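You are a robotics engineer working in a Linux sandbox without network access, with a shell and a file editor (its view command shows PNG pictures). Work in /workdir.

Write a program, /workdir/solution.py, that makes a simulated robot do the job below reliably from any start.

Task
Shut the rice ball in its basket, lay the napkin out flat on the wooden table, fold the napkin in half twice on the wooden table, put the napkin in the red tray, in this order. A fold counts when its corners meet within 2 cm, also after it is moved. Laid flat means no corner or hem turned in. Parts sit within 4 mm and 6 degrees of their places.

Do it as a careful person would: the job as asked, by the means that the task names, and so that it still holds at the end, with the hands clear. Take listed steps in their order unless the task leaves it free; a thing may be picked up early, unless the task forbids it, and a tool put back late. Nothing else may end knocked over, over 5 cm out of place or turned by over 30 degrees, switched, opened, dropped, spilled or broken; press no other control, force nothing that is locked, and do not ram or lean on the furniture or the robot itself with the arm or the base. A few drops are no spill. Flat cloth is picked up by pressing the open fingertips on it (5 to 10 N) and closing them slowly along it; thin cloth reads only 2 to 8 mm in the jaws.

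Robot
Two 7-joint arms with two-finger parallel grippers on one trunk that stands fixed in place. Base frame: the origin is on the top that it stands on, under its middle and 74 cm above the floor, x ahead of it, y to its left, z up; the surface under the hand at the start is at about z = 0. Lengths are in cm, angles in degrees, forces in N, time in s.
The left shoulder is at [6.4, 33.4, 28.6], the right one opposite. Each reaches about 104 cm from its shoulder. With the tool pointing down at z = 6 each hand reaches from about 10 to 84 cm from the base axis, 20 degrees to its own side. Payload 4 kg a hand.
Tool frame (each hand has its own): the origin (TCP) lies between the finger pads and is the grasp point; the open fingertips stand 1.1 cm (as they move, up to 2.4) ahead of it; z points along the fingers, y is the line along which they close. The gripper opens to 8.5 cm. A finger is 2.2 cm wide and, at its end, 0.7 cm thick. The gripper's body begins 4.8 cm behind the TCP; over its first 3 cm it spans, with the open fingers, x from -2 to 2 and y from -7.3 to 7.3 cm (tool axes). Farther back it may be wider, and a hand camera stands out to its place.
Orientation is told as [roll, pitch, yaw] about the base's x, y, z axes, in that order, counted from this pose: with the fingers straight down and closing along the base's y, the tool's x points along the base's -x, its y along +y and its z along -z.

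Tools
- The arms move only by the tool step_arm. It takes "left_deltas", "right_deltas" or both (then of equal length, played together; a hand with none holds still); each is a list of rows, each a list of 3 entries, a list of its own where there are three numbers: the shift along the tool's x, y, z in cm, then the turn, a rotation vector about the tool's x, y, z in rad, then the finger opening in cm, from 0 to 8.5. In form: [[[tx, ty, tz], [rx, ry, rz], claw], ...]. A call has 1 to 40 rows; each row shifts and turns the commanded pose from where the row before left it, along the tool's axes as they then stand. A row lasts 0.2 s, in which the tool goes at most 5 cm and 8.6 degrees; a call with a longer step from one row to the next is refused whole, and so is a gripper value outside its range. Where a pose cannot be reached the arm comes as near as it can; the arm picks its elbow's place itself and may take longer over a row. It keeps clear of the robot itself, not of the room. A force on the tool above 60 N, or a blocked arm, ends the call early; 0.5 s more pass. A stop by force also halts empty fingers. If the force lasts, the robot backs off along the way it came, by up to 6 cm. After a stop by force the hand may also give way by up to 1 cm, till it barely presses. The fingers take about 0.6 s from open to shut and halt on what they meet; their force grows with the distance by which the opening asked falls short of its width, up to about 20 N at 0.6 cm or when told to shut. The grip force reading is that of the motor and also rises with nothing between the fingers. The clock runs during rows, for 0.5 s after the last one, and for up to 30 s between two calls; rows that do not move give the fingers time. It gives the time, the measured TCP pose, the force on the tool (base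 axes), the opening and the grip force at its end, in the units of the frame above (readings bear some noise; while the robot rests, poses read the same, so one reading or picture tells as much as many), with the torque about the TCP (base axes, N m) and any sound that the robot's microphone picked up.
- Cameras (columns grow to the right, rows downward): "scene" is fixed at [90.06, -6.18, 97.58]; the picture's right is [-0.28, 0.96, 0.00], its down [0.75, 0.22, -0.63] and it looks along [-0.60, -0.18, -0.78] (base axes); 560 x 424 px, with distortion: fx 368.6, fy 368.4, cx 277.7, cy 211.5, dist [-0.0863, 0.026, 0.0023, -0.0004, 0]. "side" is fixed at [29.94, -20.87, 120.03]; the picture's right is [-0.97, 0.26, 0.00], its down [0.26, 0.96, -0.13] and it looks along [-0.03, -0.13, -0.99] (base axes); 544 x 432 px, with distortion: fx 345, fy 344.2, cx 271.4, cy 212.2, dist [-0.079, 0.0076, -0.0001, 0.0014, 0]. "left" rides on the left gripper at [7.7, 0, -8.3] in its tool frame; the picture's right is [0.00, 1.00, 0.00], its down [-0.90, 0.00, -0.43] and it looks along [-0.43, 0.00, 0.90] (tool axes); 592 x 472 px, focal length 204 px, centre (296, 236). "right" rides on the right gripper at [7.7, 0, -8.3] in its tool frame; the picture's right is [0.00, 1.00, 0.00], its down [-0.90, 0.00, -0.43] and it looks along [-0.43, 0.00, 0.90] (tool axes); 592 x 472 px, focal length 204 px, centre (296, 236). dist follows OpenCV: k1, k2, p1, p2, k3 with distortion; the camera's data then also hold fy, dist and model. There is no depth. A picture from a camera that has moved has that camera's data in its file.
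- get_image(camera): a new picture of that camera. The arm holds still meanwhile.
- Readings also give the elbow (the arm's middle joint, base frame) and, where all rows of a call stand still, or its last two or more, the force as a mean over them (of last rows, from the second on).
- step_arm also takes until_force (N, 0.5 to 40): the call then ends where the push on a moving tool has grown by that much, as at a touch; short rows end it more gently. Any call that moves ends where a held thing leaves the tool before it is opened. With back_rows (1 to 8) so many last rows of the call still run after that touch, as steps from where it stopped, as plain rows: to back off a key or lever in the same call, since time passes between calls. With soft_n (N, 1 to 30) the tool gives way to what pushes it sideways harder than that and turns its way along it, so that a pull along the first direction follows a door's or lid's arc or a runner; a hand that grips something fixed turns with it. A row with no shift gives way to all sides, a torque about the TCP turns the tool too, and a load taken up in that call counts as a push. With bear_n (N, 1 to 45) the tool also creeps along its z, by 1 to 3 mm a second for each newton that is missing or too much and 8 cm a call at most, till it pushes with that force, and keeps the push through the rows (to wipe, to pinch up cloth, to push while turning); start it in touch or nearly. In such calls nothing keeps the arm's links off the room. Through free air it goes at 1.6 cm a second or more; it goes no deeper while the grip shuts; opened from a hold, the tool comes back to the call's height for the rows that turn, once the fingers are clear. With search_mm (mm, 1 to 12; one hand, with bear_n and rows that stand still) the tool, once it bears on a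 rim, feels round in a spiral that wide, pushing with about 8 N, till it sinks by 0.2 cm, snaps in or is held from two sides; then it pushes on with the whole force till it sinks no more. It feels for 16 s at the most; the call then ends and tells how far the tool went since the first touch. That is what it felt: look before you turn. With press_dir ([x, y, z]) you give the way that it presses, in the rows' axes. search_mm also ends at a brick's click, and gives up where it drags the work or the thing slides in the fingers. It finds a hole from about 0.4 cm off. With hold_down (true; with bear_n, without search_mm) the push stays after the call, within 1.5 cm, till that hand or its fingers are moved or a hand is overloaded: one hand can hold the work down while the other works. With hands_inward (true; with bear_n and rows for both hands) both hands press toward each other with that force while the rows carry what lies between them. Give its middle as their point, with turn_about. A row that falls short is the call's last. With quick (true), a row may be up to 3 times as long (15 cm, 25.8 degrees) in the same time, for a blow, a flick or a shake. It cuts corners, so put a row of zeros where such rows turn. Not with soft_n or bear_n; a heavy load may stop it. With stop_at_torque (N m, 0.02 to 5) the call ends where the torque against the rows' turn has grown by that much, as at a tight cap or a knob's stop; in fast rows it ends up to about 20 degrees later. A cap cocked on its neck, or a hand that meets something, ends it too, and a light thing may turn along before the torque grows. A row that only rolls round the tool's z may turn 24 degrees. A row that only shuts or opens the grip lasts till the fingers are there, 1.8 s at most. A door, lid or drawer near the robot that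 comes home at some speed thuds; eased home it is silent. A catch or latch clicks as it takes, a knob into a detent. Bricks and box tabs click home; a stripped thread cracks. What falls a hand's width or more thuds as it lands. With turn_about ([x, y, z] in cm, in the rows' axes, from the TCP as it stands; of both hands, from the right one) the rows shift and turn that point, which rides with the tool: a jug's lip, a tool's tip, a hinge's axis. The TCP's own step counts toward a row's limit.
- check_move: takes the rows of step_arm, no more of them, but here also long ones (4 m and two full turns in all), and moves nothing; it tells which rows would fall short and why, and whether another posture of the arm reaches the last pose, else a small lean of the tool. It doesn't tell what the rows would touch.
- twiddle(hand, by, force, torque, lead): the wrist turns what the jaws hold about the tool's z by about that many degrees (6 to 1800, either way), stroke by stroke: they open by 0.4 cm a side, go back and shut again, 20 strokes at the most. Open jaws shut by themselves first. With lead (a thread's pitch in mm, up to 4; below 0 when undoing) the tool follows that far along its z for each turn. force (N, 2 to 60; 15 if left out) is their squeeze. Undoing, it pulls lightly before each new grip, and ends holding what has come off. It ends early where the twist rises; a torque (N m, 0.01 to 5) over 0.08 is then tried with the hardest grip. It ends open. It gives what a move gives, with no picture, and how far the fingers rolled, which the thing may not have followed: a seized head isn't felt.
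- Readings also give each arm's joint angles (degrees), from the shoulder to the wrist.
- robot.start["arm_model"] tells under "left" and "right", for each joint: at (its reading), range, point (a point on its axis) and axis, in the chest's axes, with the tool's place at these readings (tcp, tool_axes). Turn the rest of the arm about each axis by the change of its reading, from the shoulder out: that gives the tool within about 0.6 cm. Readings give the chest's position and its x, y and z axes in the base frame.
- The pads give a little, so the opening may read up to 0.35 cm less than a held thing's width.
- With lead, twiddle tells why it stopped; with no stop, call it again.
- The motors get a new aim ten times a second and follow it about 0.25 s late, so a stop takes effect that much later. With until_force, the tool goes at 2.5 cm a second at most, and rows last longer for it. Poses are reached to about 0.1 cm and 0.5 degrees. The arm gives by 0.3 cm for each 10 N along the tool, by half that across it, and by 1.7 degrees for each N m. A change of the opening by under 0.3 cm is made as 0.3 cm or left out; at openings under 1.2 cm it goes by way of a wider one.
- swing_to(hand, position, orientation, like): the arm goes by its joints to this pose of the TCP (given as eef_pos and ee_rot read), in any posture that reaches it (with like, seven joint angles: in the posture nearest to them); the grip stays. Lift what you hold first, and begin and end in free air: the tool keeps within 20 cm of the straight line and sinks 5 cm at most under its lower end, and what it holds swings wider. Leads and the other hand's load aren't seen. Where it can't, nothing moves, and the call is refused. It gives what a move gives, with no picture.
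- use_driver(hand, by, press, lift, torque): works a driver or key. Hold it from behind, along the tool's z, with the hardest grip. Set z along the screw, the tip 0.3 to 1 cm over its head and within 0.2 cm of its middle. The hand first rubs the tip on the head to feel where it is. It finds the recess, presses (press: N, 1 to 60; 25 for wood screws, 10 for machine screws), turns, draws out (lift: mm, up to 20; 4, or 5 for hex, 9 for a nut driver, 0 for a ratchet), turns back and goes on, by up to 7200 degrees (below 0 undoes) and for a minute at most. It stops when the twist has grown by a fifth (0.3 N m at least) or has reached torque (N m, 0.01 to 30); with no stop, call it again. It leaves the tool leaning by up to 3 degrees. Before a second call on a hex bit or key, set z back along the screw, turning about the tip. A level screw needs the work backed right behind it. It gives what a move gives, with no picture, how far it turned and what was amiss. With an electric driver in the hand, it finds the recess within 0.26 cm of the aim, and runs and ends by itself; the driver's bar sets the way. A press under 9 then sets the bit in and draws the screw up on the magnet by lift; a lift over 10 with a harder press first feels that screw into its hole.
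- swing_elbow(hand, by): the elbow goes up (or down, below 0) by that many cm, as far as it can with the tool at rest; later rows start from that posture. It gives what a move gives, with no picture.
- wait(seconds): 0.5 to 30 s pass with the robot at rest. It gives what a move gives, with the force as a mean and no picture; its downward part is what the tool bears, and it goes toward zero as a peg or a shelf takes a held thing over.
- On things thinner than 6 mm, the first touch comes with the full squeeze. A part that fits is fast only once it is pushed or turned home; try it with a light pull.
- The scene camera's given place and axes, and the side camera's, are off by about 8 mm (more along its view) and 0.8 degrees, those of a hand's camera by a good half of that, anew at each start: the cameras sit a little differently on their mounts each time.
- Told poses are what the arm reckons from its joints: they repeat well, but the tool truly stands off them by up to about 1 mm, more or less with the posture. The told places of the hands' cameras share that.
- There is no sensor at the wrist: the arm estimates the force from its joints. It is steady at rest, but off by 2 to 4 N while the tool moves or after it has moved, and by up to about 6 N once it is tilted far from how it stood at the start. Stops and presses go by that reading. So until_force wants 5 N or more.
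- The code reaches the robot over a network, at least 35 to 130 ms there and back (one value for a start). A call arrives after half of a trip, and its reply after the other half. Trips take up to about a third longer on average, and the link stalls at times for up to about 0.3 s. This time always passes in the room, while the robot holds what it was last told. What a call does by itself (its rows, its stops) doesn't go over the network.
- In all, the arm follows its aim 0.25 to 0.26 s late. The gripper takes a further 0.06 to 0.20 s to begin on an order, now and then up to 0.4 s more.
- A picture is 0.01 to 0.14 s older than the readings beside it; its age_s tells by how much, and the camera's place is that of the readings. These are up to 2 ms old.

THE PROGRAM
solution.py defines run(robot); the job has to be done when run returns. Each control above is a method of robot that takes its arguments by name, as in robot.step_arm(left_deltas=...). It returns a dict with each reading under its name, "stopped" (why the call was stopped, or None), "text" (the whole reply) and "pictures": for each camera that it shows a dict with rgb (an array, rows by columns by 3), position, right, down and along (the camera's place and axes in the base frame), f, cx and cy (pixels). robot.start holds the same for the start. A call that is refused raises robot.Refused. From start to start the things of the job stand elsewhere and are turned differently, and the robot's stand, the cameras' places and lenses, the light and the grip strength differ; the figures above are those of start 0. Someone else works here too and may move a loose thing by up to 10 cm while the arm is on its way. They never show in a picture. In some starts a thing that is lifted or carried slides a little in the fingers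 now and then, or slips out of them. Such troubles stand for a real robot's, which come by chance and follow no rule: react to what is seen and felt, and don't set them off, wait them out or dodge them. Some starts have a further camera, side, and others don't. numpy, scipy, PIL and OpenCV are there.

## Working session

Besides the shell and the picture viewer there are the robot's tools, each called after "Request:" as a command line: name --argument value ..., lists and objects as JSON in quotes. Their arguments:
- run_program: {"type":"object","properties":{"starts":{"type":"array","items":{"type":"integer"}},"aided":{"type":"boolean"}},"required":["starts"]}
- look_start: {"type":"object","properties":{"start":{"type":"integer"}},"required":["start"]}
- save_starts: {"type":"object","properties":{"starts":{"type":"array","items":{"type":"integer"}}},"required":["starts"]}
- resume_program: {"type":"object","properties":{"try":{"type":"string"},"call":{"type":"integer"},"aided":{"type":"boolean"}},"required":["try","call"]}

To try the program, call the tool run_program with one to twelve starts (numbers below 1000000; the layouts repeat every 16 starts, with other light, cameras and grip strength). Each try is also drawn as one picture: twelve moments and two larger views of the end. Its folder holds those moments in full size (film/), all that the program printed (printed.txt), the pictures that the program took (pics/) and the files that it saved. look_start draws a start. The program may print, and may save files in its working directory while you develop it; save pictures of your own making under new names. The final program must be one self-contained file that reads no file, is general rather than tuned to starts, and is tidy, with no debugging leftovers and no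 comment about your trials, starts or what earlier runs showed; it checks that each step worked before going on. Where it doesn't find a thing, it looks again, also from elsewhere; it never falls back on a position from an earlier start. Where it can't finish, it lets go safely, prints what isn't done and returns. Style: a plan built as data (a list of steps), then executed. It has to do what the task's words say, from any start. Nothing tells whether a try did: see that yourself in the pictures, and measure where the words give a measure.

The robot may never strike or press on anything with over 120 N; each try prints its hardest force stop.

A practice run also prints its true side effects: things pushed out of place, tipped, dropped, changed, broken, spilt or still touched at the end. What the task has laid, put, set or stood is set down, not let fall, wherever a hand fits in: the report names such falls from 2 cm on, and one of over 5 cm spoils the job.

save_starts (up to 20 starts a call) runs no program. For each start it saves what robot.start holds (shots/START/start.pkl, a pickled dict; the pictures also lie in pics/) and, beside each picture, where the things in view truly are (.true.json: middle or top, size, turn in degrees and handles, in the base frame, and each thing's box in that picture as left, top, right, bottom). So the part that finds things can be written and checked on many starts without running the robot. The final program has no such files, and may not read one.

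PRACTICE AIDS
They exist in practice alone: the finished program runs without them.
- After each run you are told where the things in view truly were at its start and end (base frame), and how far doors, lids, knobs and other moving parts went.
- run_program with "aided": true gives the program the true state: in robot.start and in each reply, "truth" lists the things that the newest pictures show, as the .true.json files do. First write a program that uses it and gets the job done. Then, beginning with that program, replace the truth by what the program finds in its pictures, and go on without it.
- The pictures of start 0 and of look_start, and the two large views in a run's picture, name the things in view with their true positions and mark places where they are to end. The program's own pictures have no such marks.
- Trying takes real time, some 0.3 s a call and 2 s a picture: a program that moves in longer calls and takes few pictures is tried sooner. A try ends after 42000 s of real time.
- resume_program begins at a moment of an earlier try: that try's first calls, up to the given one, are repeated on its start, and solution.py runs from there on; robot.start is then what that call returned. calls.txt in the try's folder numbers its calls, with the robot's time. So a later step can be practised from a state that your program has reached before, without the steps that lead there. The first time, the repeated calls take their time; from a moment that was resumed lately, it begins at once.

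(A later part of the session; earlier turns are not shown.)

```bash
cd /workdir; cat src/30_views.py src/32_things_view.py src/35_cloth_view.py src/36_weave_view.py
```

```text
# ---------------------------------------------------------------- pictures

def camera_axes(picture):
    return np.array([picture["right"], picture["down"], picture["along"]], float)


def project(picture, points):
    """Pixels of points in the base frame."""
    q = (np.asarray(points, float) - picture["position"]) @ camera_axes(picture).T
    depth = np.maximum(q[..., 2], 1e-3)
    x, y = q[..., 0] / depth, q[..., 1] / depth
    if "dist" in picture:
        k1, k2, p1, p2, k3 = picture["dist"]
        r2 = np.minimum(x * x + y * y, 2.0)
        k = 1 + r2 * (k1 + r2 * (k2 + r2 * k3))
        x, y = (x * k + 2 * p1 * x * y + p2 * (r2 + 2 * x * x),
                y * k + p1 * (r2 + 2 * y * y) + 2 * p2 * x * y)
    return np.stack([picture["f"] * x + picture["cx"],
                     picture.get("fy", picture["f"]) * y + picture["cy"]], -1)


def remounted(picture, mount):
    """The picture with its camera shifted (cm) and turned (degrees) in the camera's own axes."""
    axes = camera_axes(picture)
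    right, down, along = Rotation.from_rotvec(mount[3:], degrees=True).as_matrix().T @ axes
    return dict(picture, position=picture["position"] + mount[:3] @ axes, right=right, down=down, along=along)


def mount_error(pictures, places, z):
    """How a hand camera must be remounted so that its pictures agree on points at height z."""
    rays = [(np.c_[p, np.full(len(p), z)] - picture["position"]) @ camera_axes(picture).T
            for picture, p in zip(pictures, places)]

    def misses(mount):
        spots = []
        for picture, ray in zip(pictures, rays):
            camera = remounted(picture, mount)
            way = ray @ camera_axes(camera)
            spots.append(camera["position"][:2] + way[:, :2] * (z - camera["position"][2]) / way[:, 2:])
        return np.r_[(spots - np.mean(spots, 0)).ravel() / 0.05, mount / [0.3, 0.3, 0.4, 0.4, 0.4, 0.4]]

    return least_squares(misses, np.zeros(6), loss="soft_l1", f_scale=2.0).x


def sample(image, pixels):
    pixels = np.asarray(pixels, np.float32)
    flat = pixels.reshape(-1, pixels.shape[-2], 2) if pixels.ndim > 2 else pixels.reshape(1, -1, 2)
    values = cv2.remap(image, flat[..., 0], flat[..., 1], cv2.INTER_LINEAR, borderMode=cv2.BORDER_REPLICATE)
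    return values.reshape(pixels.shape[:-1] + image.shape[2:])


class TopView:
    """A picture redrawn as seen from straight above, for what lies at one height."""

    def __init__(self, picture, centre, half, z=0.1, step=0.1):
        self.picture, self.step = picture, step
        self.origin = np.asarray(centre, float)[:2] - half
        rows, columns = np.mgrid[0:int(2 * half / step), 0:int(2 * half / step)]
        self.grid = self.origin + np.stack([rows, columns], -1) * step
        pixels = project(picture, np.dstack([self.grid, np.full(rows.shape, z)])).astype(np.float32)
        height, width = picture["rgb"].shape[:2]
        self.seen = ((pixels > 0) & (pixels < [width - 1, height - 1])).all(-1)
        self.rgb = cv2.remap(picture["rgb"], pixels[..., 0], pixels[..., 1], cv2.INTER_CUBIC,
                             borderMode=cv2.BORDER_REPLICATE)
        smooth = cv2.GaussianBlur(self.rgb.astype(np.float32), (0, 0), 1.0) + 6.0
        self.light = smooth.mean(-1)
        self.warmth = np.log(smooth[..., 0] / smooth[..., 2])
        self.redness = np.log(smooth[..., 0] / smooth[..., 1])

    def place(self, pixels):
        return self.origin + np.asarray(pixels, float)[..., ::-1] * self.step

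    def pixels(self, places):
        return ((np.asarray(places, float)[..., :2] - self.origin) / self.step)[..., ::-1]

    def at(self, image, places):
        return sample(image.astype(np.float32), self.pixels(places))

    def morph(self, mask, operation, radius):
        disc = cv2.getStructuringElement(cv2.MORPH_ELLIPSE, (2 * max(1, round(radius / self.step)) + 1,) * 2)
        return cv2.morphologyEx(mask.astype(np.uint8), operation, disc) > 0

    def distance_from(self, mask):
        return cv2.distanceTransform((~mask).astype(np.uint8), cv2.DIST_L2, 5) * self.step

    def band(self, inner, outer):
        """A kernel that averages over a ring, and the angle of each of its cells."""
        reach = int(outer / self.step) + 1
        x, y = np.mgrid[-reach:reach + 1, -reach:reach + 1] * self.step
        weight = np.clip(np.minimum(np.hypot(x, y) - inner, outer - np.hypot(x, y)) / self.step + 0.5, 0, 1)
        return weight / weight.sum(), np.arctan2(y, x)

    def mean(self, image, inner, outer):
        return cv2.filter2D(image.astype(np.float32), -1, self.band(inner, outer)[0])

    def roundness(self, inner, outer):
        """From -1 to 1, how well the edges in a ring around each place run along that ring."""
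        slopes = np.array([np.gradient(layer, self.step) for layer in (np.log(self.light), self.warmth)])
        xx, yy, xy = ((slopes[:, i] * slopes[:, k]).sum(0) for i, k in ((0, 0), (1, 1), (0, 1)))
        weight, angle = self.band(inner, outer)
        power = (xx + yy + 0.05) / np.maximum(self.seen, 1e-6)
        return (cv2.filter2D((xx - yy) / power, -1, weight * np.cos(2 * angle))
                + cv2.filter2D(2 * xy / power, -1, weight * np.sin(2 * angle)))

    def peak(self, score, least):
        """The middle of the highest hill of the score, if it is that high."""
        if score.max() < least:
            return None
        top = self.grid.reshape(-1, 2)[score.argmax()]
        weight = np.maximum(score - 0.8 * score.max(), 0) * (np.linalg.norm(self.grid - top, axis=-1) < 0.8)
        return (self.grid * weight[..., None]).sum((0, 1)) / weight.sum()

    def outline(self, mask):
        """The border of the mask's largest part, anticlockwise, a point every millimetre."""
        contours = cv2.findContours(mask.astype(np.uint8), cv2.RETR_EXTERNAL, cv2.CHAIN_APPROX_NONE)[0]
        points = self.place(max(contours, key=cv2.contourArea)[:, 0])
        if cross(points, np.roll(points, -1, 0)).sum() < 0:
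            points = points[::-1]
        points = gaussian_filter1d(points, 1.5, axis=0, mode="wrap")
        points = np.vstack([points, points[:1]])
        run = np.r_[0.0, np.cumsum(np.linalg.norm(np.diff(points, axis=0), axis=1))]
        marks = np.arange(0.0, run[-1], 0.1)
        return np.c_[np.interp(marks, run, points[:, 0]), np.interp(marks, run, points[:, 1])]


def filled_part(mask, weights):
    """The connected part of the mask that holds most of the weights, holes filled."""
    count, labels = cv2.connectedComponents(mask.astype(np.uint8))
    part = np.zeros(mask.shape, np.uint8)
    if count > 1:
        best = 1 + np.argmax(np.bincount(labels.ravel(), weights.ravel(), count)[1:])
        contours = cv2.findContours((labels == best).astype(np.uint8), cv2.RETR_EXTERNAL, cv2.CHAIN_APPROX_NONE)[0]
        cv2.drawContours(part, contours, -1, 1, -1)
    return part > 0


def fit_line(points):
    """A point on the line through the points, and its direction from first to last."""
    middle = points.mean(0)
    way = np.linalg.svd(points - middle, full_matrices=False)[2][0]
    return middle, way if way @ (points[-1] - points[0]) > 0 else -way


# ---------------------------------------------------------------- seeing the table and what stands on it

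BALL_RADIUS, BALL_MIDDLE = 2.65, 2.2
BASKET_RIM, BASKET_FLOOR = 8.0, 3.4
LID_RADIUS, LID_TOP, KNOB_RADIUS, KNOB_TOP = 4.7, 3.8, 1.1, 6.0
LID_SEAT = 4.6           # height of the lid's lower edge when it sits on the basket
BOARD = 1.0              # thickness of the board that things may stand on
TRAY, TRAY_RIM, TRAY_FLOOR = 25.0, 2.0, 0.4

Tray = namedtuple("Tray", "middle turn")


class Table(namedtuple("Table", "front left right")):
    """The x of the table's front edge and the y of its two ends."""

    def holds(self, places, margin=0.0):
        x, y = places[..., 0], places[..., 1]
        return (x < self.front + margin) & (y < self.left + margin) & (y > self.right - margin)

    def wood(self, picture):
        """Warmth, redness and light of the bare top in a picture."""
        view = TopView(picture, picture["position"], 30.0, 0.0, 0.5)
        top = view.seen & self.holds(view.grid) & (view.warmth > 0.2) & (view.redness < 0.5)
        if not top.any():
            raise Failed("the table is not in view")
        return [np.median(layer[top]) for layer in (view.warmth, view.redness, view.light)]


def table_edges(picture, side):
    """The front edge and the left (side 1) or right (side -1) end, seen from above the table."""
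    view = TopView(picture, picture["position"], 50.0, 0.0, 0.25)
    ahead, across = np.moveaxis(view.grid - picture["position"][:2], -1, 0)
    under = (abs(ahead + 3.0) < 12.0) & (abs(across) < 30.0) & (view.redness < 0.5)
    warmth, light = np.percentile(view.warmth[under], 60), np.median(view.light[under])
    wood = view.seen & (view.warmth > warmth - 0.2) & ((view.light > 0.55 * light) | (view.warmth > warmth))
    top = filled_part(view.morph(view.morph(wood, cv2.MORPH_OPEN, 0.5), cv2.MORPH_CLOSE, 1.0), under)
    fronts = np.where(top, view.grid[..., 0], -1e3).max(0)[abs(across[0] * side + 14.0) < 18.0]
    ends = np.where(top, view.grid[..., 1] * side, -1e3).max(1)[abs(ahead[:, 0] + 8.0) < 9.0]
    front, end = np.median(fronts), np.median(ends)
    steady = min(np.mean(abs(fronts - front) < 1.0), np.mean(abs(ends - end) < 1.5)) > 0.4
    within = max(front - picture["position"][0], end - picture["position"][1] * side) < 47.0
    return (float(front), float(end * side)) if steady and within else None


def find_tray(picture, table, centre, half):
    view = TopView(picture, centre, half, TRAY_RIM, 0.15)
    red = view.seen & table.holds(view.grid, 6.0) & (view.redness > table.wood(picture)[1] + 0.4)
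    red = filled_part(view.morph(red, cv2.MORPH_CLOSE, 0.6), red)
    if red.sum() < 100:
        return None
    middle, sides, turn = cv2.minAreaRect(view.outline(red).astype(np.float32))
    return Tray(np.array(middle), wrap(turn, 90.0)) if np.abs(np.subtract(sides, TRAY)).max() < 2.0 else None


def find_ball(picture, table, centre, half, foot=BOARD / 2):
    """A round, pale, bright patch with nothing blue in it."""
    view = TopView(picture, centre, half, foot + BALL_MIDDLE + 0.6)
    warmth, _, light = table.wood(picture)
    pale = (abs(view.warmth - warmth + 0.38) < 0.24) & (view.light > 0.6 * light)
    fits = table.holds(view.grid, 2.0) & (view.mean(pale, -1.0, BALL_RADIUS - 0.6) > 0.8)
    return view.peak(view.roundness(BALL_RADIUS - 0.25, BALL_RADIUS + 0.25) * fits, 0.3)


def knob_contrast(view):
    """How much darker and redder each place is than the ring around it."""
    shade = view.redness - 0.5 * np.log(view.light)
    return view.mean(shade, -1.0, KNOB_RADIUS - 0.2) - view.mean(shade, KNOB_RADIUS + 0.7, KNOB_RADIUS + 1.7)


def find_lid(picture, table, centre, half, foot=BOARD / 2):
    """The place of the knob: a small dark round in the middle of a large one."""
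    knobs = TopView(picture, centre, half, foot + KNOB_TOP - 0.3)
    discs = TopView(picture, centre, half, foot + LID_TOP)
    disc = cv2.dilate(discs.roundness(LID_RADIUS - 0.25, LID_RADIUS + 0.25), np.ones((13, 13)))
    warm = knobs.mean(knobs.warmth, -1.0, 3.0) > table.wood(picture)[0] - 0.25
    fits = table.holds(knobs.grid, 1.0) & warm & (disc > 0.25) & (knob_contrast(knobs) > 0.15)
    return knobs.peak(knobs.roundness(KNOB_RADIUS - 0.2, KNOB_RADIUS + 0.2) * fits, 0.4)


def find_basket(picture, table, centre, half):
    """A wicker-coloured ring with no knob in its middle."""
    view = TopView(picture, centre, half, BASKET_RIM)
    knob = cv2.dilate(knob_contrast(TopView(picture, centre, half, KNOB_TOP)) *
                      (view.mean(view.warmth, 2.6, 3.4) < view.mean(view.warmth, -1.0, 2.0) + 0.1), np.ones((15, 15)))
    warm = view.mean(view.warmth, 3.3, 3.9) > table.wood(picture)[0] - 0.05
    return view.peak(view.roundness(3.5, 4.1) * (table.holds(view.grid, 1.0) & warm & (knob < 0.15)), 0.3)


def board_under(picture, table, place, radius):
    """The share of a circle round a thing that runs over the board, and the heading toward that share."""
    view = TopView(picture, place, radius + 8.0, BOARD)
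    warmth, _, light = table.wood(picture)
    board = view.morph((abs(view.warmth - warmth + 0.45) < 0.2) & (view.light > 0.6 * light), cv2.MORPH_OPEN, 0.4)
    ring = np.array([toward(a) for a in range(0, 360, 5)])
    on_board = view.at(board, place + ring * radius) > 0.5
    return float(on_board.mean()), heading(ring[on_board].sum(0))


# ---------------------------------------------------------------- seeing the napkin

NAPKIN = 35.0            # side of the napkin
CHECK = NAPKIN / 20      # side of one of its checks

# u and v run along the two edges; match tells how well the checks fit a true corner that lies
# flat, and blue which of the two edges has a blue stripe along it.
Corner = namedtuple("Corner", "tip u v match blue")


class Cloth:
    """The napkin as one top view shows it."""

    def __init__(self, view, mask):
        self.view, self.mask = view, mask
        self.outline = view.outline(mask)
        self.area = mask.sum() * view.step ** 2
        self.middle = view.grid[mask].mean(0)
        self.depth = view.distance_from(~mask)
        self.corners = sorted(self.find_corners(), key=lambda c: -c.match)

    @classmethod
    def find(cls, view, allowed):
        """The blue checks and the pale ones among them, told from the wood by their colour."""
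        usable = view.seen & allowed
        lit = usable & (view.light > 45)
        if lit.sum() < 500:
            return None
        wood = np.percentile(view.warmth[lit], 85)
        blue = view.morph(usable & (view.warmth < wood - 0.95) & (view.rgb[..., 2] > 45), cv2.MORPH_OPEN, 0.2)
        if blue.sum() * view.step ** 2 < 12.0:
            return None
        away = view.distance_from(blue)
        core = view.morph(blue, cv2.MORPH_CLOSE, 2.0)
        white = np.percentile(view.warmth[core], 85)
        around = (lit & (away > 3.5) & (away < 8.0) & (abs(view.warmth - wood) < 0.3)).astype(np.float32)
        window = (int(20 / view.step),) * 2
        local = (cv2.blur(view.warmth * around, window) + 1e-3 * wood) / (cv2.blur(around, window) + 1e-3)
        bright = view.light > 0.3 * np.percentile(view.light[core], 85)
        pale = usable & (view.warmth < (white + local) / 2) & (away < 3.2) & (bright | core)
        mask = filled_part(view.morph(pale, cv2.MORPH_OPEN, 0.2), blue)
        return cls(view, mask) if mask.sum() * view.step ** 2 > 60.0 else None

    def inside(self, places):
        """How far inside the outline the places lie."""
        return self.view.at(self.depth, places)

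    def weave(self, tip, u, v, size=5.2):
        """How well the checks fit those of a corner at tip, and which edges are blue."""
        a, b = np.meshgrid(*[np.arange(0.3, size, 0.2)] * 2, indexing="ij")
        seen = -self.view.at(self.view.warmth, tip + a[..., None] * u + b[..., None] * v)
        seen = unit(seen - seen.mean())
        fits = []
        for blue in ((0, 0), (0, 1), (1, 0), (1, 1)):
            p, q = (b // CHECK + blue[0]) % 2, (a // CHECK + blue[1]) % 2
            model = 0.25 * (p + q) + 0.5 * p * q
            fits.append((float((unit(model - model.mean()) * seen).sum()), blue))
        return max(fits)

    def find_corners(self):
        line, count = self.outline, len(self.outline)
        ahead, behind = np.roll(line, -25, 0) - line, line - np.roll(line, 25, 0)
        turn = np.degrees(np.arctan2(cross(behind, ahead), (behind * ahead).sum(1)))
        for i in np.flatnonzero((turn > 45) & (turn == maximum_filter1d(turn, 31, mode="wrap"))):
            a, u = fit_line(line[(i + np.arange(6, 50)) % count])
            b, v = fit_line(line[(i - np.arange(6, 50)) % count])
            angle = np.degrees(np.arctan2(cross(u, v), u @ v))
            if 25 < angle < 140:
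                tip = a + u * cross(b - a, v) / cross(u, v)
                tip = tip if dist(tip, line[i]) < 1.0 else line[i]
                match, blue = self.weave(tip, u, v)
                yield Corner(tip, u, v, match - max(0.0, abs(angle - 90) - 28) / 100, blue)

    def quad(self):
        """The four points of the outline that span the most, anticlockwise."""
        points = self.outline[::2]
        hull = points[np.sort(cv2.convexHull(points.astype(np.float32), returnPoints=False)[:, 0])]
        across = hull[None] - hull[:, None]
        sides = cross(across[:, :, None], across[:, None, :])
        i, k = np.unravel_index(np.argmax(sides.max(2) - sides.min(2)), sides.shape[:2])
        return hull[[i, sides[i, k].argmin(), k, sides[i, k].argmax()]]

    def corner_at(self, point, within=1.5):
        near = [c for c in self.corners if dist(c.tip, point) < within]
        return near[0] if near else None


class Weave:
    """The lattice of blue checks on the napkin's top layer; it maps the table to the cloth and back.

    Cloth coordinates are in cm, the first running roughly along x and the second along y.
    """

    def __init__(self, cloth):
        self.cloth = cloth
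        view = cloth.view
        blue = (view.warmth < np.mean(np.percentile(view.warmth[cloth.mask], [10, 50]))) & cloth.mask
        _, _, stats, middles = cv2.connectedComponentsWithStats(view.morph(blue, cv2.MORPH_OPEN, 0.3).astype(np.uint8))
        size = stats[:, cv2.CC_STAT_AREA] * (view.step / CHECK) ** 2
        self.places, self.marks = self.chain(view.place(middles[(size > 0.4) & (size < 1.5)]))

    @staticmethod
    def chain(spots):
        """Numbers the spots from the middle outward, each by its step from a neighbour."""
        steps = (spots[:, None] - spots[None]).reshape(-1, 2) @ [1.0, 1.0j]
        steps = steps[abs(abs(steps) - 2 * CHECK) < 0.5]
        if len(steps) < 8:
            return np.zeros((0, 2)), np.zeros((0, 2))
        first = toward(np.degrees(np.angle((steps ** 4).sum())) / 4)
        frame = 2 * CHECK * np.array([first, left_of(first)])
        found = {(0, 0): int(np.linalg.norm(spots - spots.mean(0), axis=1).argmin())}
        queue = [(0, 0)]
        for i, k in queue:
            for step in ((1, 0), (0, 1), (-1, 0), (0, -1)):
                cell = (i + step[0], k + step[1])
                off = np.linalg.norm(spots - spots[found[i, k]] - step @ frame, axis=1)
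                if cell not in found and off.min() < 0.9 and off.argmin() not in found.values():
                    found[cell] = int(off.argmin())
                    queue.append(cell)
        return spots[list(found.values())], 2 * CHECK * np.array(list(found), float)

    @staticmethod
    def carry(points, source, target):
        """Maps points by the affine map that fits the pairs nearest to each."""
        offset = source[None] - np.atleast_2d(points)[:, None]
        far = (offset ** 2).sum(-1)
        weight = np.exp((far.min(1, keepdims=True) - far) / 18.0) + 1e-4
        design = np.concatenate([np.ones(far.shape + (1,)), offset], -1)
        weighted = (design * weight[..., None]).transpose(0, 2, 1)
        fit = np.linalg.solve(weighted @ design + 1e-6 * np.eye(3), weighted @ target)
        return fit[:, 0].reshape(np.shape(points))

    def on_table(self, marks):
        return self.carry(marks, self.marks, self.places)

    def on_cloth(self, places):
        return self.carry(places, self.places, self.marks)


def jaws_middle(picture):
    """The column about which the dark fingers are mirrored in a hand camera's picture."""
    strip = picture["rgb"][int(picture["cy"]) + 29:int(picture["cy"]) + 65].max(-1).astype(float)
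    dark = np.clip(2.0 - strip / (0.25 * np.percentile(strip, 90)), 0.0, 1.0)
    mirrored = sum(np.convolve(row, row) for row in dark)
    first = 2 * int(picture["cx"]) - 50
    return (first + mirrored[first:first + 100].argmax()) / 2


def crease_offset(picture, at, nearest):
    """The step from the jaws' middle to the border between two rows of checks.

    The checks are read on both sides of the jaws, from nearest outward, so that it
    works over the flat cloth and on a ridge that has been pinched up alike.
    """
    drift = (project(picture, at.tips)[0] - jaws_middle(picture)) / picture["f"]
    depth = (at.tips - picture["position"]) @ picture["along"]
    view = TopView(remounted(picture, np.r_[drift * depth, np.zeros(5)]), at.tips, 7.0, step=0.05)
    across = unit(at.axes[:2, 1])
    strip = at.tips[:2] - np.outer(np.arange(0.0, 1.2, 0.1), toward(at.yaw))
    waves = 1.0
    for side in (1, -1):
        steps = side * (nearest + np.arange(0.025, 2 * CHECK, 0.05))
        shade = view.at(view.warmth, strip[:, None] + np.outer(steps, across)).mean(0)
        waves = waves * (shade @ np.exp(1j * np.pi * steps / CHECK))
    return across * np.angle(-waves) * CHECK / (2 * np.pi)
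```

```bash
cd /workdir; cat dev/k1.py dev/e7.py dev/e9.py dev/draw.py dev/mock.py dev/sum.sh
```

```text
def tip_reach(gap): return SHUT_TIP - 1.3 * (gap / 8.5) ** 3
def reachable(rig, hand, xy, height, yaw, lean=(0., 0.), level=False, beyond=(0., 0.)):
    arm = rig.arms[hand]; way = unit(arm.base - np.asarray(xy)[:2])
    if level: way = toward(yaw) * np.sign(way @ toward(yaw))
    for extra in range(0, 31, 2):
        at = tip_pose(xy, height, yaw, np.asarray(lean) + way * extra)
        if min(arm.stretch(at), arm.stretch(at.shifted(beyond))) > 25.5: break
    return at
def pick_yaw(rig, hand, xy, yaw, turn=0., end=None):
    arm = rig.arms[hand]; now = rig.pose(hand).yaw
    def worth(y):
        a = arm.unwind(pose(xy, 5, y)); b = pose(xy if end is None else end, 5, a.yaw + turn)
        return min(arm.wrist_room(a), arm.wrist_room(b), 45) - 0.05 * abs(a.yaw - now), a.yaw
    return max(worth(yaw), worth(yaw + 180))[1]
def travel_all(rig, goals, gap=None, over=10.):
    goals = {h: rig.arms[h].unwind(g) for h, g in goals.items()}
    easy = all(abs(g.yaw - rig.pose(h).yaw) <= 100 and rig.elbow_sag(h) <= 12 for h, g in goals.items())
    if easy and len(goals) > 1:
        ways = {h: [rig.pose(h).at_height(max(over, rig.pose(h).p[2])), g.at_height(max(over, g.p[2])), g] for h, g in goals.items()}
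        if rig.sweep(ways, 4.8, gap=gap): return True
    return all([rig.travel(h, g, gap=gap, over=over) for h, g in goals.items()])
def pinch(rig, grips, opening=5., press=7.):
    travel_all(rig, {h: g.shifted(z=4) for h, g in grips.items()}, gap=opening)
    rig.sweep({h: [g.shifted(z=0.4 - SHUT_TIP + tip_reach(opening))] for h, g in grips.items()}, 2.5)
    bias = {h: float(np.clip(rig.force(h)[2], -2, 5)) for h in grips}
    groups = [list(grips)] if np.ptp(list(bias.values())) < 3 else [[h] for h in grips]
    for hands in groups:
        force = press + float(np.mean([bias[h] for h in hands]))
        rig.fingers(hands, [opening] * 5, bear_n=force)
        if not rig.fingers(hands, list(np.arange(opening - 0.7, 1.1, -0.7)) + [0, 0], bear_n=force):
            rig.fingers(hands, [0, 0], bear_n=force)
    log('   PINCH', [rig.gap(h) for h in grips], 'bias', list(bias.values())); nap('pinched')
    return held(rig, grips)
def held(rig, hands): return all(rig.gap(h) > 0.08 for h in hands)
class Pair:
    def __init__(s, rig, splay=0.):
        s.rig = rig; s.splay = splay; s.sync()
        s.turn = {h: rig.pose(h).yaw - s.line for h in HANDS}
    def sync(s):
        a, b = (s.rig.pose(h).tips for h in HANDS)
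        s.mid, s.line, s.width = (a + b)[:2] / 2, wrap(heading(b - a) + 90) - 90, dist(a, b)
    def poses(s, mid, height, line=None, width=None, pitch=0., **o):
        line = s.line if line is None else line; width = s.width if width is None else width
        e = toward(line)
        return {h: reachable(s.rig, h, np.asarray(mid) - k * e * width / 2, height, line + s.turn[h], k * e * s.splay + left_of(e) * pitch, **o) for h, k in (('left', 1), ('right', -1))}
    def sweep(s, stations, speed=3.5, **o):
        ok = s.rig.sweep({h: [st[h] for st in stations] for h in HANDS}, speed, **o); s.sync(); return ok
    def hang(s, mid, height, line, width):
        mid = np.asarray(mid, float)
        ok = s.sweep([s.poses(s.mid + (mid - s.mid) * a, height * b, s.line + (line - s.line) * a, s.width + (width - s.width) * c) for a, b, c in ((0, .12, 0), (.3, .6, .5), (.7, .95, 1), (1, 1, 1))], 4)
        for h in HANDS: s.rig.raise_elbow(h)
        s.height = height; nap('hung'); return ok
    def tighten(s, most):
        w0 = s.width; s.sweep([s.poses(s.mid, s.height, width=most)], 0.4, until_force=6.)
        log('   TIGHT from', w0, 'to', s.width, 'most', most, s.rig.state['stopped'], [s.rig.gap(h) for h in HANDS], [s.rig.force(h) for h in HANDS])
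        if s.rig.state['stopped']: s.width -= 1.0
    def lay(s, way, run, end=0.3, pitch=0., speed=3., **o):
        d = left_of(toward(s.line)) * way; H = s.height; m = s.mid
        st = [s.poses(m + d * 3, H - 1.5), s.poses(m + d * (run / 2 + 1), H / 2 + .5, pitch=way * pitch / 2), s.poses(m + d * (run - .5), end + 2.5, pitch=way * pitch, **o), s.poses(m + d * run, end, pitch=way * pitch, **o)]
        ok = s.sweep(st, speed); nap('laid'); return ok
def lift_off(rig, hands, z=9): rig.sweep({h: [rig.pose(h).shifted(z=z)] for h in hands}, 4)
def let_go(rig, hands, gap=4): rig.fingers(hands, [2, gap]); lift_off(rig, hands)
def spread(rig, ways, opening=5.5, extra=1.5, press=4.):
    rig.fingers(ways, [0] * 4, bear_n=press)
    gaps = list(np.linspace(1.3, opening, 7)) + [opening] * 3; shifts = list(np.diff([0] + gaps[:7]) / 2) + [extra / 3] * 3
    rows = {h: [[(rig.pose(h).axes.T @ np.r_[d * t, 0]).tolist(), [0, 0, 0], float(g)] for g, t in zip(gaps, shifts)] for h, d in ways.items()}
    rig.asked.update({h: opening for h in ways}); rig.play(rows, bear_n=press); nap('spread')
def look_pose(rig, hand, xy, height, yaw=None):
    arm = rig.arms[hand]
    if yaw is None:
        b = arm.bearing(xy); yaw = float(np.clip(rig.pose(hand).yaw, b + 50, b + 310)); yaw = 90 * round(yaw / 90) if arm.wrist_room(pose(xy, 5, 90 * round(yaw / 90))) > 25 else yaw
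    at = pose(xy, height, yaw, -8 * toward(yaw)); return at._replace(p=at.p - at.axes @ CAMERA_ON_TOOL)
class W: pass
def see(rig, hand, centre, half, name):
    v = TopView(rig.picture(hand), centre, half); g = v.grid
    cl = Cloth.find(v, (g[..., 0] < W.front) & (g[..., 1] > W.right) & (g[..., 1] < W.rim))
    nap(name)
    if cl: cv2.imwrite(name + '.png', draw(cl, own())); log('   SEE', name, 'area %.2f' % (cl.area / NAPKIN ** 2), [(round(c.match, 2), c.blue) for c in cl.corners[:4]])
    return cl
def park(rig, hand): return look_pose(rig, hand, [36, 26 if hand == 'left' else -30], 33)
def overview(rig, name, centre=None, height=43, half=26):
    centre = np.array([W.front - 20, W.yc]) if centre is None else centre
    L = rig.pose('left')
    travel_all(rig, {'left': pose([38, 24], 24, float(np.clip(L.yaw, 40, 290))), 'right': look_pose(rig, 'right', centre, height)})
    return see(rig, 'right', centre, half, name)
def slide_tray(rig, to, turn):
    tr = TRUTH['red tray']; c = np.array(tr['centre'][:2]); a = wrap(tr['yaw'], 90); p = c - toward(a + 90) * 12.3
    rig.travel('left', pose(p, 7, a + 180), gap=4); rig.go('left', pose(p, 3.4, a + 180), speed=2.5)
    rig.fingers(['left'], [0, 0])
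    rig.go('left', pose(np.array(to) - toward(turn + 90) * 12.3, 3.4, 180 + turn), speed=3)
    rig.fingers(['left'], [4]); lift_off(rig, ['left']); log('   TRAY', TRUTH['red tray']['centre'], TRUTH['red tray']['yaw'])
def corner_grip(rig, hand, tip, hem, side, turn, end, along=1.8, inset=3.5):
    p = tip + hem * along + side * inset; ridge = heading(hem)
    return reachable(rig, hand, p, 0, pick_yaw(rig, hand, p, ridge, turn, end), level=True)
def lay_curtain(rig, way, width, most, how):
    pr = Pair(rig); L = 29.; far = W.front - 2.5 - (NAPKIN if way > 0 else 0)
    pr.hang([far - 3 * way, W.yc], L + 3, -90, width)
    if most: pr.tighten(most)
    else: rig.wait(0.5)
    if not held(rig, HANDS): log('   LOST')
    o = dict(level=True, beyond=(4.5 * way, 0.)); pr.lay(way, L + 3, pitch=20 if how == 2 else 0, **o)
    if how == 2: pr.sweep([pr.poses(pr.mid, 0.3, **o)])
    rig.picture('left')
    if how: spread(rig, {h: np.array([way, 0.]) for h in HANDS}); rig.picture('left'); lift_off(rig, HANDS)
    else: let_go(rig, HANDS)
def untangle(rig, V, centre, tag):
    rig.travel('right', look_pose(rig, 'right', centre, 34, 90 if centre[1] < -45 else None))
    cl = see(rig, 'right', centre, 22, tag + 'a')
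    cs = [c for c in cl.corners if c.tip[1] > W.right + 8]
    c = max(cs, key=lambda c: c.match)
    i = np.argmin(np.linalg.norm(cl.outline - c.tip, axis=1)); n = len(cl.outline); opts = []
    for sgn, d, blue in ((1, c.u, c.blue[0]), (-1, c.v, c.blue[1])):
        pts = cl.outline[(i + sgn * np.arange(int(V['q'] * 10) - 25, int(V['q'] * 10) + 25)) % n]; m, e = fit_line(pts)
        opts.append(((m - c.tip) @ d - 2 * abs(cross(d, m - c.tip)) + 5 * e @ d, m, e, left_of(e) * sgn, blue))
    _, m, e, f, blue = max(opts, key=lambda o: o[0])
    q = m + f * (1.8 if V['Q'] == 'H' else 3.5); yaw = pick_yaw(rig, 'right', q, heading(f if V['Q'] == 'H' else e))
    g = reachable(rig, 'right', q, 0, yaw, level=True); log('   Q', q, 'blue', blue)
    if not pinch(rig, {'right': g}): let_go(rig, ['right']); return False
    way = [pose(q, 20, yaw), pose(q + [5, 5], 50, yaw), pose([28, -50], 52, (yaw + 180) / 2), pose([33, -25], 50, 180)] if q[1] < -45 else [pose(q, 20, yaw), pose(q, 46, yaw)]
    for k, y in enumerate((180, 120, 240)):
        rig.go('right', *way, tip_pose([32, 7], 44, y), speed=4.5); nap('hang'); rig.raise_elbow('right')
        if not held(rig, ['right']): let_go(rig, ['right']); return False
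        rig.go('right', tip_pose([32, 1], 39, y), tip_pose([32, -28], 11, y), tip_pose([32, -36], 8, y), speed=3)
        rig.travel('left', look_pose(rig, 'left', [32, -3], 30, 90))
        cl = see(rig, 'left', [32, -5], 22, tag + 'b%d' % k); R = rig.pose('right').tips
        far = np.linalg.norm(cl.outline - R[:2], axis=1); cs = [c for c in cl.corners if dist(c.tip, R[:2]) > far.max() - 7]
        if cs and cs[0].match > 0.75 or k == 2: break
        rig.travel('left', pose([36, 28], 24, 90)); way = [tip_pose([32, -25], 30, y)]
    c = cs[0]
    first = c.blue[0] != blue if c.blue[0] != c.blue[1] else c.u[0] < c.v[0]
    hem, side = (c.u, c.v) if first else (c.v, c.u)
    way = 1 if hem[0] < side[0] else -1
    turn = wrap(-90 - heading(hem)); log('   A', c.match, c.blue, 'way', way, 'turn', turn)
    if V['A'] == 'P': g = corner_grip(rig, 'left', c.tip, hem, side, turn, [35, 12])
    else: p = c.tip + unit(c.u + c.v) * 4.5; g = reachable(rig, 'left', p, 0, pick_yaw(rig, 'left', p, heading(c.u + c.v), turn, [35, 12]))
    if not pinch(rig, {'left': g}):
        rig.fingers(['left'], [5])
        if not pinch(rig, {'left': g}, 5.5, 9): let_go(rig, HANDS); return False
    pr = Pair(rig); pr.hang([19 if way > 0 else W.front - 3, W.yc], 29, -90, pr.width); pr.tighten(38)
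    if not held(rig, HANDS): pr.lay(way, 30, 1.5); let_go(rig, HANDS); return False
    pr.lay(way, W.front - 25, 1.5); let_go(rig, ['right'])
    cen = np.array([W.front - 20, W.yc]); rig.travel('right', look_pose(rig, 'right', cen + [0, -7], 36))
    cl = see(rig, 'right', cen, 26, tag + 'c'); A = rig.pose('left').tips[:2]
    cs = [c for c in cl.corners if 22 < dist(c.tip, A) < 36 and (A - c.tip)[0] * way > 12]
    if not cs: let_go(rig, ['left']); return False
    c = cs[0]; hem, side = (c.u, c.v) if c.u @ (A - c.tip) > c.v @ (A - c.tip) else (c.v, c.u)
    g = corner_grip(rig, 'right', c.tip, hem, side, wrap(90 - heading(hem)), [35, -18]); log('   D', c.match, c.blue)
    if not pinch(rig, {'right': g}):
        rig.fingers(['right'], [5])
        if not pinch(rig, {'right': g}, 5.5, 9): let_go(rig, HANDS); return False
    lay_curtain(rig, -way, 26, 32.5, V['R']); return True
def lay_again(rig, cl, how):
    Q = cl.quad(); opts = []
    cs = [cl.corner_at(p) for p in Q]; sc = [c.match if c else 0 for c in cs]
    for i in range(4):
        j = (i + 1) % 4; e = unit(Q[j] - Q[i])
        if abs(e[1]) > 0.65 and dist(Q[i], Q[j]) > 22: opts.append((2 * min(sc[i], sc[j]) + sc[i] + sc[j], i, j, e))
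    if not opts: return False
    _, i, j, e = max(opts, key=lambda o: o[0]); way = 1 if e[1] > 0 else -1; G = {}
    for k, sgn, other in ((i, 1, i - 1), (j, -1, (j + 1) % 4)):
        h = 'left' if sgn * way < 0 else 'right'
        if sc[k] > 0.6: tip, hem, side = cs[k].tip, *((cs[k].u, cs[k].v) if sgn > 0 else (cs[k].v, cs[k].u))
        else: tip, hem, side = Q[k], e * sgn, unit(Q[other] - Q[k])
        for step in np.arange(0, 5, 0.5):
            g = corner_grip(rig, h, tip + unit(hem + side) * step, hem, side, wrap(90 - heading(e), 180), [35, 12 if h == 'left' else -18])
            if cl.inside(g.tips[:2] + np.outer([-2.6, 2.6], g.axes[:2, 1])).min() > 0.3: break
        G[h] = g
    log('   AGAIN', sc[i], sc[j], 'way', way)
    if not pinch(rig, G): let_go(rig, HANDS); return True
    clean = min(sc[i], sc[j]) > 0.7
    lay_curtain(rig, way, 30.8 if clean else dist(G['left'].tips, G['right'].tips), None if clean else 32, how); return True
def is_flat():
    oc = own(); sides = [dist(oc[i], oc[i - 1]) for i in range(4)]
    log('   FLAT?', TRUTH['napkin']['lies_open'], np.array(sides), 'top', TRUTH['napkin']['top_z'])
    return TRUTH['napkin']['lies_open'] >= 0.93 and min(sides) > 33
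def drape(rig, ends, inset, opening, splay, line, start, way, run, pitch, end=0.4):
    a, b = ends; e = unit(b - a); G = {}
    for h, p, k in (('left', a, 1), ('right', b, -1)):
        p = p + e * k * inset; yaw = heading(e * k) if splay else pick_yaw(rig, h, p, heading(e))
        G[h] = reachable(rig, h, p, 0, yaw, e * k * splay, level=True)
    if not pinch(rig, G, opening): let_go(rig, HANDS); return False
    rig.picture('right')
    pr = Pair(rig, splay); pr.hang(start, NAPKIN / 2 - opening / 2 + 2.5, line, pr.width); rig.wait(0.5); rig.picture('scene')
    log('   HELD', [rig.gap(h) for h in HANDS])
    pr.lay(way, run, end, pitch, 2.5); d = left_of(toward(pr.line)) * way; rig.picture('right')
    rig.fingers(HANDS, [1.5]); nap('opened')
    rig.sweep({h: [rig.pose(h).shifted(d * 1.5, 1.5), rig.pose(h).shifted(d * 3, 5), rig.pose(h).shifted(d * 3, 12)] for h in HANDS}, 2.5, gap=2.5); return True
def mismatch(tag, pairs):
    oc = own(); log('   MISS', tag, [round(dist(oc[i], oc[j]), 1) for i, j in pairs], 'top', TRUTH['napkin']['top_z'])
def run(robot):
    robot=Spy(robot); rig=Rig(robot); L=layout(); T=TRUTH
    V=dict(Q='HP'[L%2],q=(9,12)[(L//2)%2],R=L%3,A='PD'[(L//4)%2],op=(5,6.5)[(L//2)%2],pitch=(0,-25)[L%2]); log('VARIANT',L,V)
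    tb=T['wooden table']['top']; W.front=tb[0]+39; W.right=tb[1]-69.5; edge=tb[1]+69.5
    slide_tray(rig,[min(T['red tray']['centre'][0],36),edge-14.5],0); W.rim=edge-27.2; W.yc=min(-2,W.rim-20.5)
    rig.travel('left',pose([36,28],24,100))
    flat=False; centre=np.array(T['napkin']['centre'][:2]); cl=None; passes=0
    for k in range(4):
        if cl is not None and cl.area>0.62*NAPKIN**2 and lay_again(rig,cl,(V['R']+passes)%3 if passes else V['R']): passes+=1
        elif k<3: untangle(rig,V,centre,'u%d'%k)
        else: break
        centre=np.array(T['napkin']['centre'][:2])
        if centre[1]<-45: continue
        cl=overview(rig,'o%d'%k); flat=is_flat()
        if flat: break
    log('FLAT',flat,robot.n)
    if flat or (cl is not None and T['napkin']['lies_open']>0.85):
        oc=own()[:,:2]; o=np.argsort(oc[:,0]); rear,frt=o[:2],o[2:]
        rear=sorted(rear,key=lambda i:oc[i,1]); frt=sorted(frt,key=lambda i:oc[i,1]); P1=[rear,frt]
        def on_hem(p,e):
            s=np.arange(-3,5,.1); ins=cl.inside(p+np.outer(s,e))>0; return p+e*s[np.argmax(ins)]
        a,b=oc[rear].mean(0),oc[frt].mean(0); e=unit(b-a); a,b=on_hem(a,e),on_hem(b,-e)
        if drape(rig,(a,b),1.8,V['op'],0,0,[W.front-21,-22],1,21,V['pitch']):
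            cl=overview(rig,'f1',np.array([W.front-21,-8])); mismatch('fold1',P1)
            Q=cl.quad(); o=np.argsort(Q[:,1]); a,b=Q[o[2:]].mean(0),Q[o[:2]].mean(0); xm=(own()[rear,0].mean()+own()[frt,0].mean())/2
            a[0]+=xm-(a[0]+b[0])/2; b[0]=2*xm-a[0]; e=unit(b-a); a,b=on_hem(a,e),on_hem(b,-e)
            if drape(rig,(a,b),1.8,V['op'],8,-90,[22,-15],1,21,V['pitch']):
                cl=overview(rig,'f2',np.array([36,-15]),30,15); ALL=[(i,j) for i in range(4) for j in range(i)]; mismatch('fold2',ALL)
                slide_tray(rig,[36,12],0); W.rim=60; rig.travel('left',pose([38,24],20,180))
                Q=cl.quad(); o=np.argsort(Q[:,0]); f=sorted(Q[o[2:]],key=lambda p:-p[1]); e=unit(f[1]-f[0]); n=left_of(e)*(V['op']/2+1.0)
                if drape(rig,(f[0]-n,f[1]-n),1.8,V['op'],8,-90,[24.5,12],1,20.5-V['op']/2-1,V['pitch']*.6,0.9):
                    overview(rig,'f3',np.array([36,12]),30,15); mismatch('tray',ALL)
    log('real',_time.time()-robot.t0)
def cam_pose(xy,h,yaw,lean=0.):
    at=pose(xy,h,yaw,-lean*toward(yaw)); return at._replace(p=at.p-at.axes@CAMERA_ON_TOOL)
def tr(tag,*names):
    log('   TR',tag,*[(TRUTH[n]['centre'],TRUTH[n]['tilt']) for n in names])
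def run(robot):
    robot=Spy(robot); rig=Rig(robot); L=layout(); T=TRUTH; B,LD,K='sticky rice ball','woven lid','rice basket'
    rig.travel('left',cam_pose([40,18],46,180,8)); rig.picture('left')
    rig.travel('right',cam_pose([42,-68],46,0,8)); rig.picture('right')
    C=lambda n:np.array(T[n]['centre'])
    for yaw,names in ((0,(K,)),(180,(K,LD,B))):
        for n in names:
            rig.travel('right',cam_pose(C(n)[:2],{K:27,B:23,LD:25}[n],yaw)); rig.picture('right')
    b=C(B); bd=T['rice board']; c=np.array(bd['centre'][:2]); e=toward(bd['yaw'])
    def edge(p): return bd['yaw'] if abs(cross(e,p[:2]-c))-5.5>abs(e@(p[:2]-c))-10.5 else bd['yaw']+90
    yaw=pick_yaw(rig,'right',b,edge(b)+90); up=(0.4,0.8,1.1)[L%3]; want=(6,10,10,50)[L%4]; log('VARIANT',L,'up',up,'want',want,'tilt',T[B]['tilt'])
    rig.travel('right',pose(b,14,yaw),gap=7.5); rig.picture('right'); rig.go('right',pose(b,b[2]+up+2.2,yaw),speed=2.5)
    for g in np.arange(6.0,4.0,-0.3):
        rig.fingers(['right'],[g]*3)
        if rig.state['right_grasp_force']>want: break
    log('   GRIP',g,rig.gap('right'),rig.state['right_grasp_force']); tr('grip',B)
    rig.go('right',pose(b,16,yaw),speed=3); tr('up',B)
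    k=C(K); rig.go('right',cam_pose(k[:2],27,yaw),speed=3); rig.picture('right')
    rig.go('right',pose(k,16,yaw),pose(k,10.4,yaw),speed=3); tr('in',B,K); log('   GRIP',g,rig.gap('right'),rig.state['right_grasp_force'])
    rig.fingers(['right'],[6.5]*3); tr('open',B,K)
    rig.go('right',pose(k,17,yaw),cam_pose(k[:2],27,yaw),speed=3); rig.picture('right'); tr('out',B,K)
    l=C(LD); yaw=pick_yaw(rig,'right',l,edge(l))
    rig.travel('right',pose(l,14,yaw),gap=5); rig.picture('right'); rig.go('right',pose(l,l[2]+3.5,yaw),speed=2.5)
    tr('lid0',LD); rig.fingers(['right'],[0]*4); tr('lid1',LD)
    rig.go('right',pose(l,19,yaw),speed=3); rig.picture('right'); tr('lid2',LD)
    off=C(LD)-rig.pose('right').p; k=C(K); err=(0.2,0.3,0.45,0.6)[(L//3)%4]; aim=k[:2]-off[:2]+err*toward(L*70)
    rig.go('right',cam_pose(k[:2]-toward(yaw)*3,30,yaw),speed=3); rig.picture('right')
    rig.go('right',pose(aim,19,yaw),pose(aim,15.6,yaw),speed=3)
    rig.go('right',pose(aim,10,yaw),speed=0.5,until_force=6.); log('   SEAT err',err,'z',rig.pose('right').p[2]); tr('touch',LD,K)
    if rig.pose('right').p[2]>12:
        rig.fingers(['right'],[0]*8,bear_n=8.,search_mm=8); log('   SEAT search',rig.pose('right').p[2],rig.state['stopped']); tr('search',LD,K)
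    rig.fingers(['right'],[5]*2); rig.go('right',rig.pose('right').shifted(z=6),cam_pose(k[:2],29,yaw)); rig.picture('right'); tr('end',LD,K,B)
def draw(cl,extra=(),marks=()):
    t=cl.view; im=t.rgb[...,::-1].copy()
    cv2.drawContours(im,cv2.findContours(cl.mask.astype(np.uint8),cv2.RETR_EXTERNAL,cv2.CHAIN_APPROX_NONE)[0],-1,(0,255,0),1)
    I=lambda p:tuple(int(x) for x in t.pixels(p).round())
    for c in cl.corners:
        col=(255,0,255) if c.match>0.7 else (0,200,255)
        for d in (c.u,c.v): cv2.line(im,I(c.tip),I(c.tip+d*5),col,1)
        if c.match>0.45: cv2.putText(im,'%.2f'%c.match,I(c.tip+[-.5,0]),0,.55,(0,0,0),1)
    for i,c in enumerate(extra): cv2.circle(im,I(c),3,(0,0,255),-1); cv2.putText(im,str(i),I(np.array(c[:2])+[1.8,.3]),0,.6,(0,0,255),2)
    for c in marks: cv2.drawMarker(im,I(c),(0,160,0),0,12,2)
    return im
def load(f):
    import json
    d=json.load(open(f[:-4]+'.json')); p=d.get('cam',d); p['rgb']=cv2.imread(f)[...,::-1].copy(); p['position']=np.array(p['position'])
    return p,d.get('truth'),d.get('state')
"""Kinematic stand-in that only exercises code paths: mock.py start"""
import pickle,sys,json,os,copy,numpy as np,cv2
from scipy.spatial.transform import Rotation as R
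n=int(sys.argv[1]); src=open('/workdir/solution.py').read()
st=pickle.load(open('/workdir/shots/%d/start.pkl'%n,'rb'))
things={t['name']:t for f in ('scene','left','right') for t in json.load(open('/workdir/shots/%d/pics/000_%s.true.json'%(n,f)))['things']}
os.makedirs('/tmp/mock',exist_ok=True); os.chdir('/tmp/mock'); os.system('rm -f /tmp/mock/*')
G={}; exec(compile(src,'solution.py','exec'),G)
D=np.diag([-1.,1,-1])
class Robot:
    class Refused(Exception): pass
    def __init__(s):
        s.s={k:v for k,v in st.items() if k!='pictures'}; s.start=dict(st,truth=list(things.values())); s.c=np.array(things['napkin']['centre'][:2]) if not os.environ.get("FLAT") else np.array([35.,-2.]); s.a=0.; s.n=0
        s.arms={h:G['Arm'](st,h) for h in ('left','right')}
    def out(s):
        s.s['time_s']+=0.5; nap=things['napkin']; c,si=np.cos(s.a),np.sin(s.a)
        nap['own_corners']=[[*(s.c+17.5*np.array([c*a-si*b,si*a+c*b])).round(1).tolist(),0.1] for a,b in ((1,1),(-1,1),(-1,-1),(1,-1))]; nap['centre']=[*s.c,0]; nap['lies_open']=1.0 if s.s['time_s']>150 else 0.5
        return dict(copy.deepcopy(s.s),stopped=None,text='',truth=list(things.values()),pictures={})
    def put(s,h,p,M):
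        s.s[h+'_eef_pos']=list(map(float,p)); s.s[h+'_ee_rot']=R.from_matrix(M@D).as_euler('xyz',degrees=True).tolist()
        a=s.arms[h]; b=a.bearing(p-M[:,2]*31); yaw=np.degrees(np.arctan2(-M[1,0],-M[0,0])); j=(yaw-b)%360-180
        if abs(j)>172: print('WRIST STOP',h,np.round(p),round(yaw),'call',s.n)
        if np.linalg.norm(p-M[:,2]*31-a.shoulder)<24.5: print('TOO NEAR',h,np.round(p),'call',s.n)
        s.s[h+'_joint angles']=[0]*6+[j*a.axes[0,2]]; s.s[h+'_elbow']=[*(a.base+0.3*((p-M[:,2]*31)[:2]-a.base)),60]
    def get(s,h): return np.array(s.s[h+'_eef_pos']),R.from_euler('xyz',s.s[h+'_ee_rot'],degrees=True).as_matrix()@D
    def step_arm(s,left_deltas=None,right_deltas=None,**o):
        s.n+=1; json.dumps([left_deltas,right_deltas,o])
        if left_deltas and right_deltas: assert len(left_deltas)==len(right_deltas)
        for h,rows in (('left',left_deltas),('right',right_deltas)):
            if not rows: continue
            assert 1<=len(rows)<=40; p,M=s.get(h)
            for t,r,g in rows:
                assert np.linalg.norm(t)<=5 and np.linalg.norm(r)<=np.radians(8.6) and 0<=g<=8.5,(t,r,g)
                p=p+M@t; M=M@R.from_rotvec(r).as_matrix(); s.put(h,p,M)
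                if h=='right' and g==0 and p[2]>40: s.c=np.array([things['wooden table']['top'][0]+19,-4])
            s.s[h+'_finger_gap']=max(g,0.2)
        if 'bear_n' in o: assert 1<=o['bear_n']<=45
        s.s['time_s']+=0.2*len(left_deltas or right_deltas); return s.out()
    def swing_to(s,hand,position,orientation,like=None):
        s.n+=1; print('swing',hand,'call',s.n); s.put(hand,np.array(position),R.from_euler('xyz',orientation,degrees=True).as_matrix()@D); s.s['time_s']+=6; return s.out()
    def swing_elbow(s,hand,by): s.n+=1; return s.out()
    def wait(s,seconds): s.n+=1; assert seconds>=.5; return s.out()
    def get_image(s,camera):
        s.n+=1; pic=dict(st['pictures'][camera])
        if camera in ('left','right'):
            p,M=s.get(camera); A=np.array([[0,1,0],[-.9026,0,-.4305],[-.4305,0,.9026]])@M.T; c=p+M@[7.7,0,-8.3]
            v,u=np.mgrid[0:472,0:592]; d=np.stack([(u-296)/204,(v-236)/204,np.ones(u.shape)],-1)@A; P=c+d*(-c[2]/np.minimum(d[...,2:],-1e-3))
            q=(P[...,:2]-s.c+17.5)/1.75; ins=((q>0)&(q<20)).all(-1); k=(q//1%2).sum(-1).astype(int)
            im=np.where(ins[...,None],np.array([[235,232,225],[185,185,200],[70,95,175]])[k],[215,175,125]).astype(np.uint8)
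            pic.update(rgb=cv2.GaussianBlur(im,(0,0),.7),position=c,right=A[0],down=A[1],along=A[2])
        return dict(s.out(),pictures={camera:pic})
r=Robot(); G['run'](r); print('done',r.s['time_s'],r.n)
#!/bin/bash
# sum.sh run pattern
for d in $(ls -d /workdir/runs/$1_start* | sort -V); do echo -n "${d##*start}: "; grep -E "$2" $d/log.txt | sed -E 's/^ +//; s/array//g' | cut -c1-${3:-70} | tr '\n' '|'; echo; done
```

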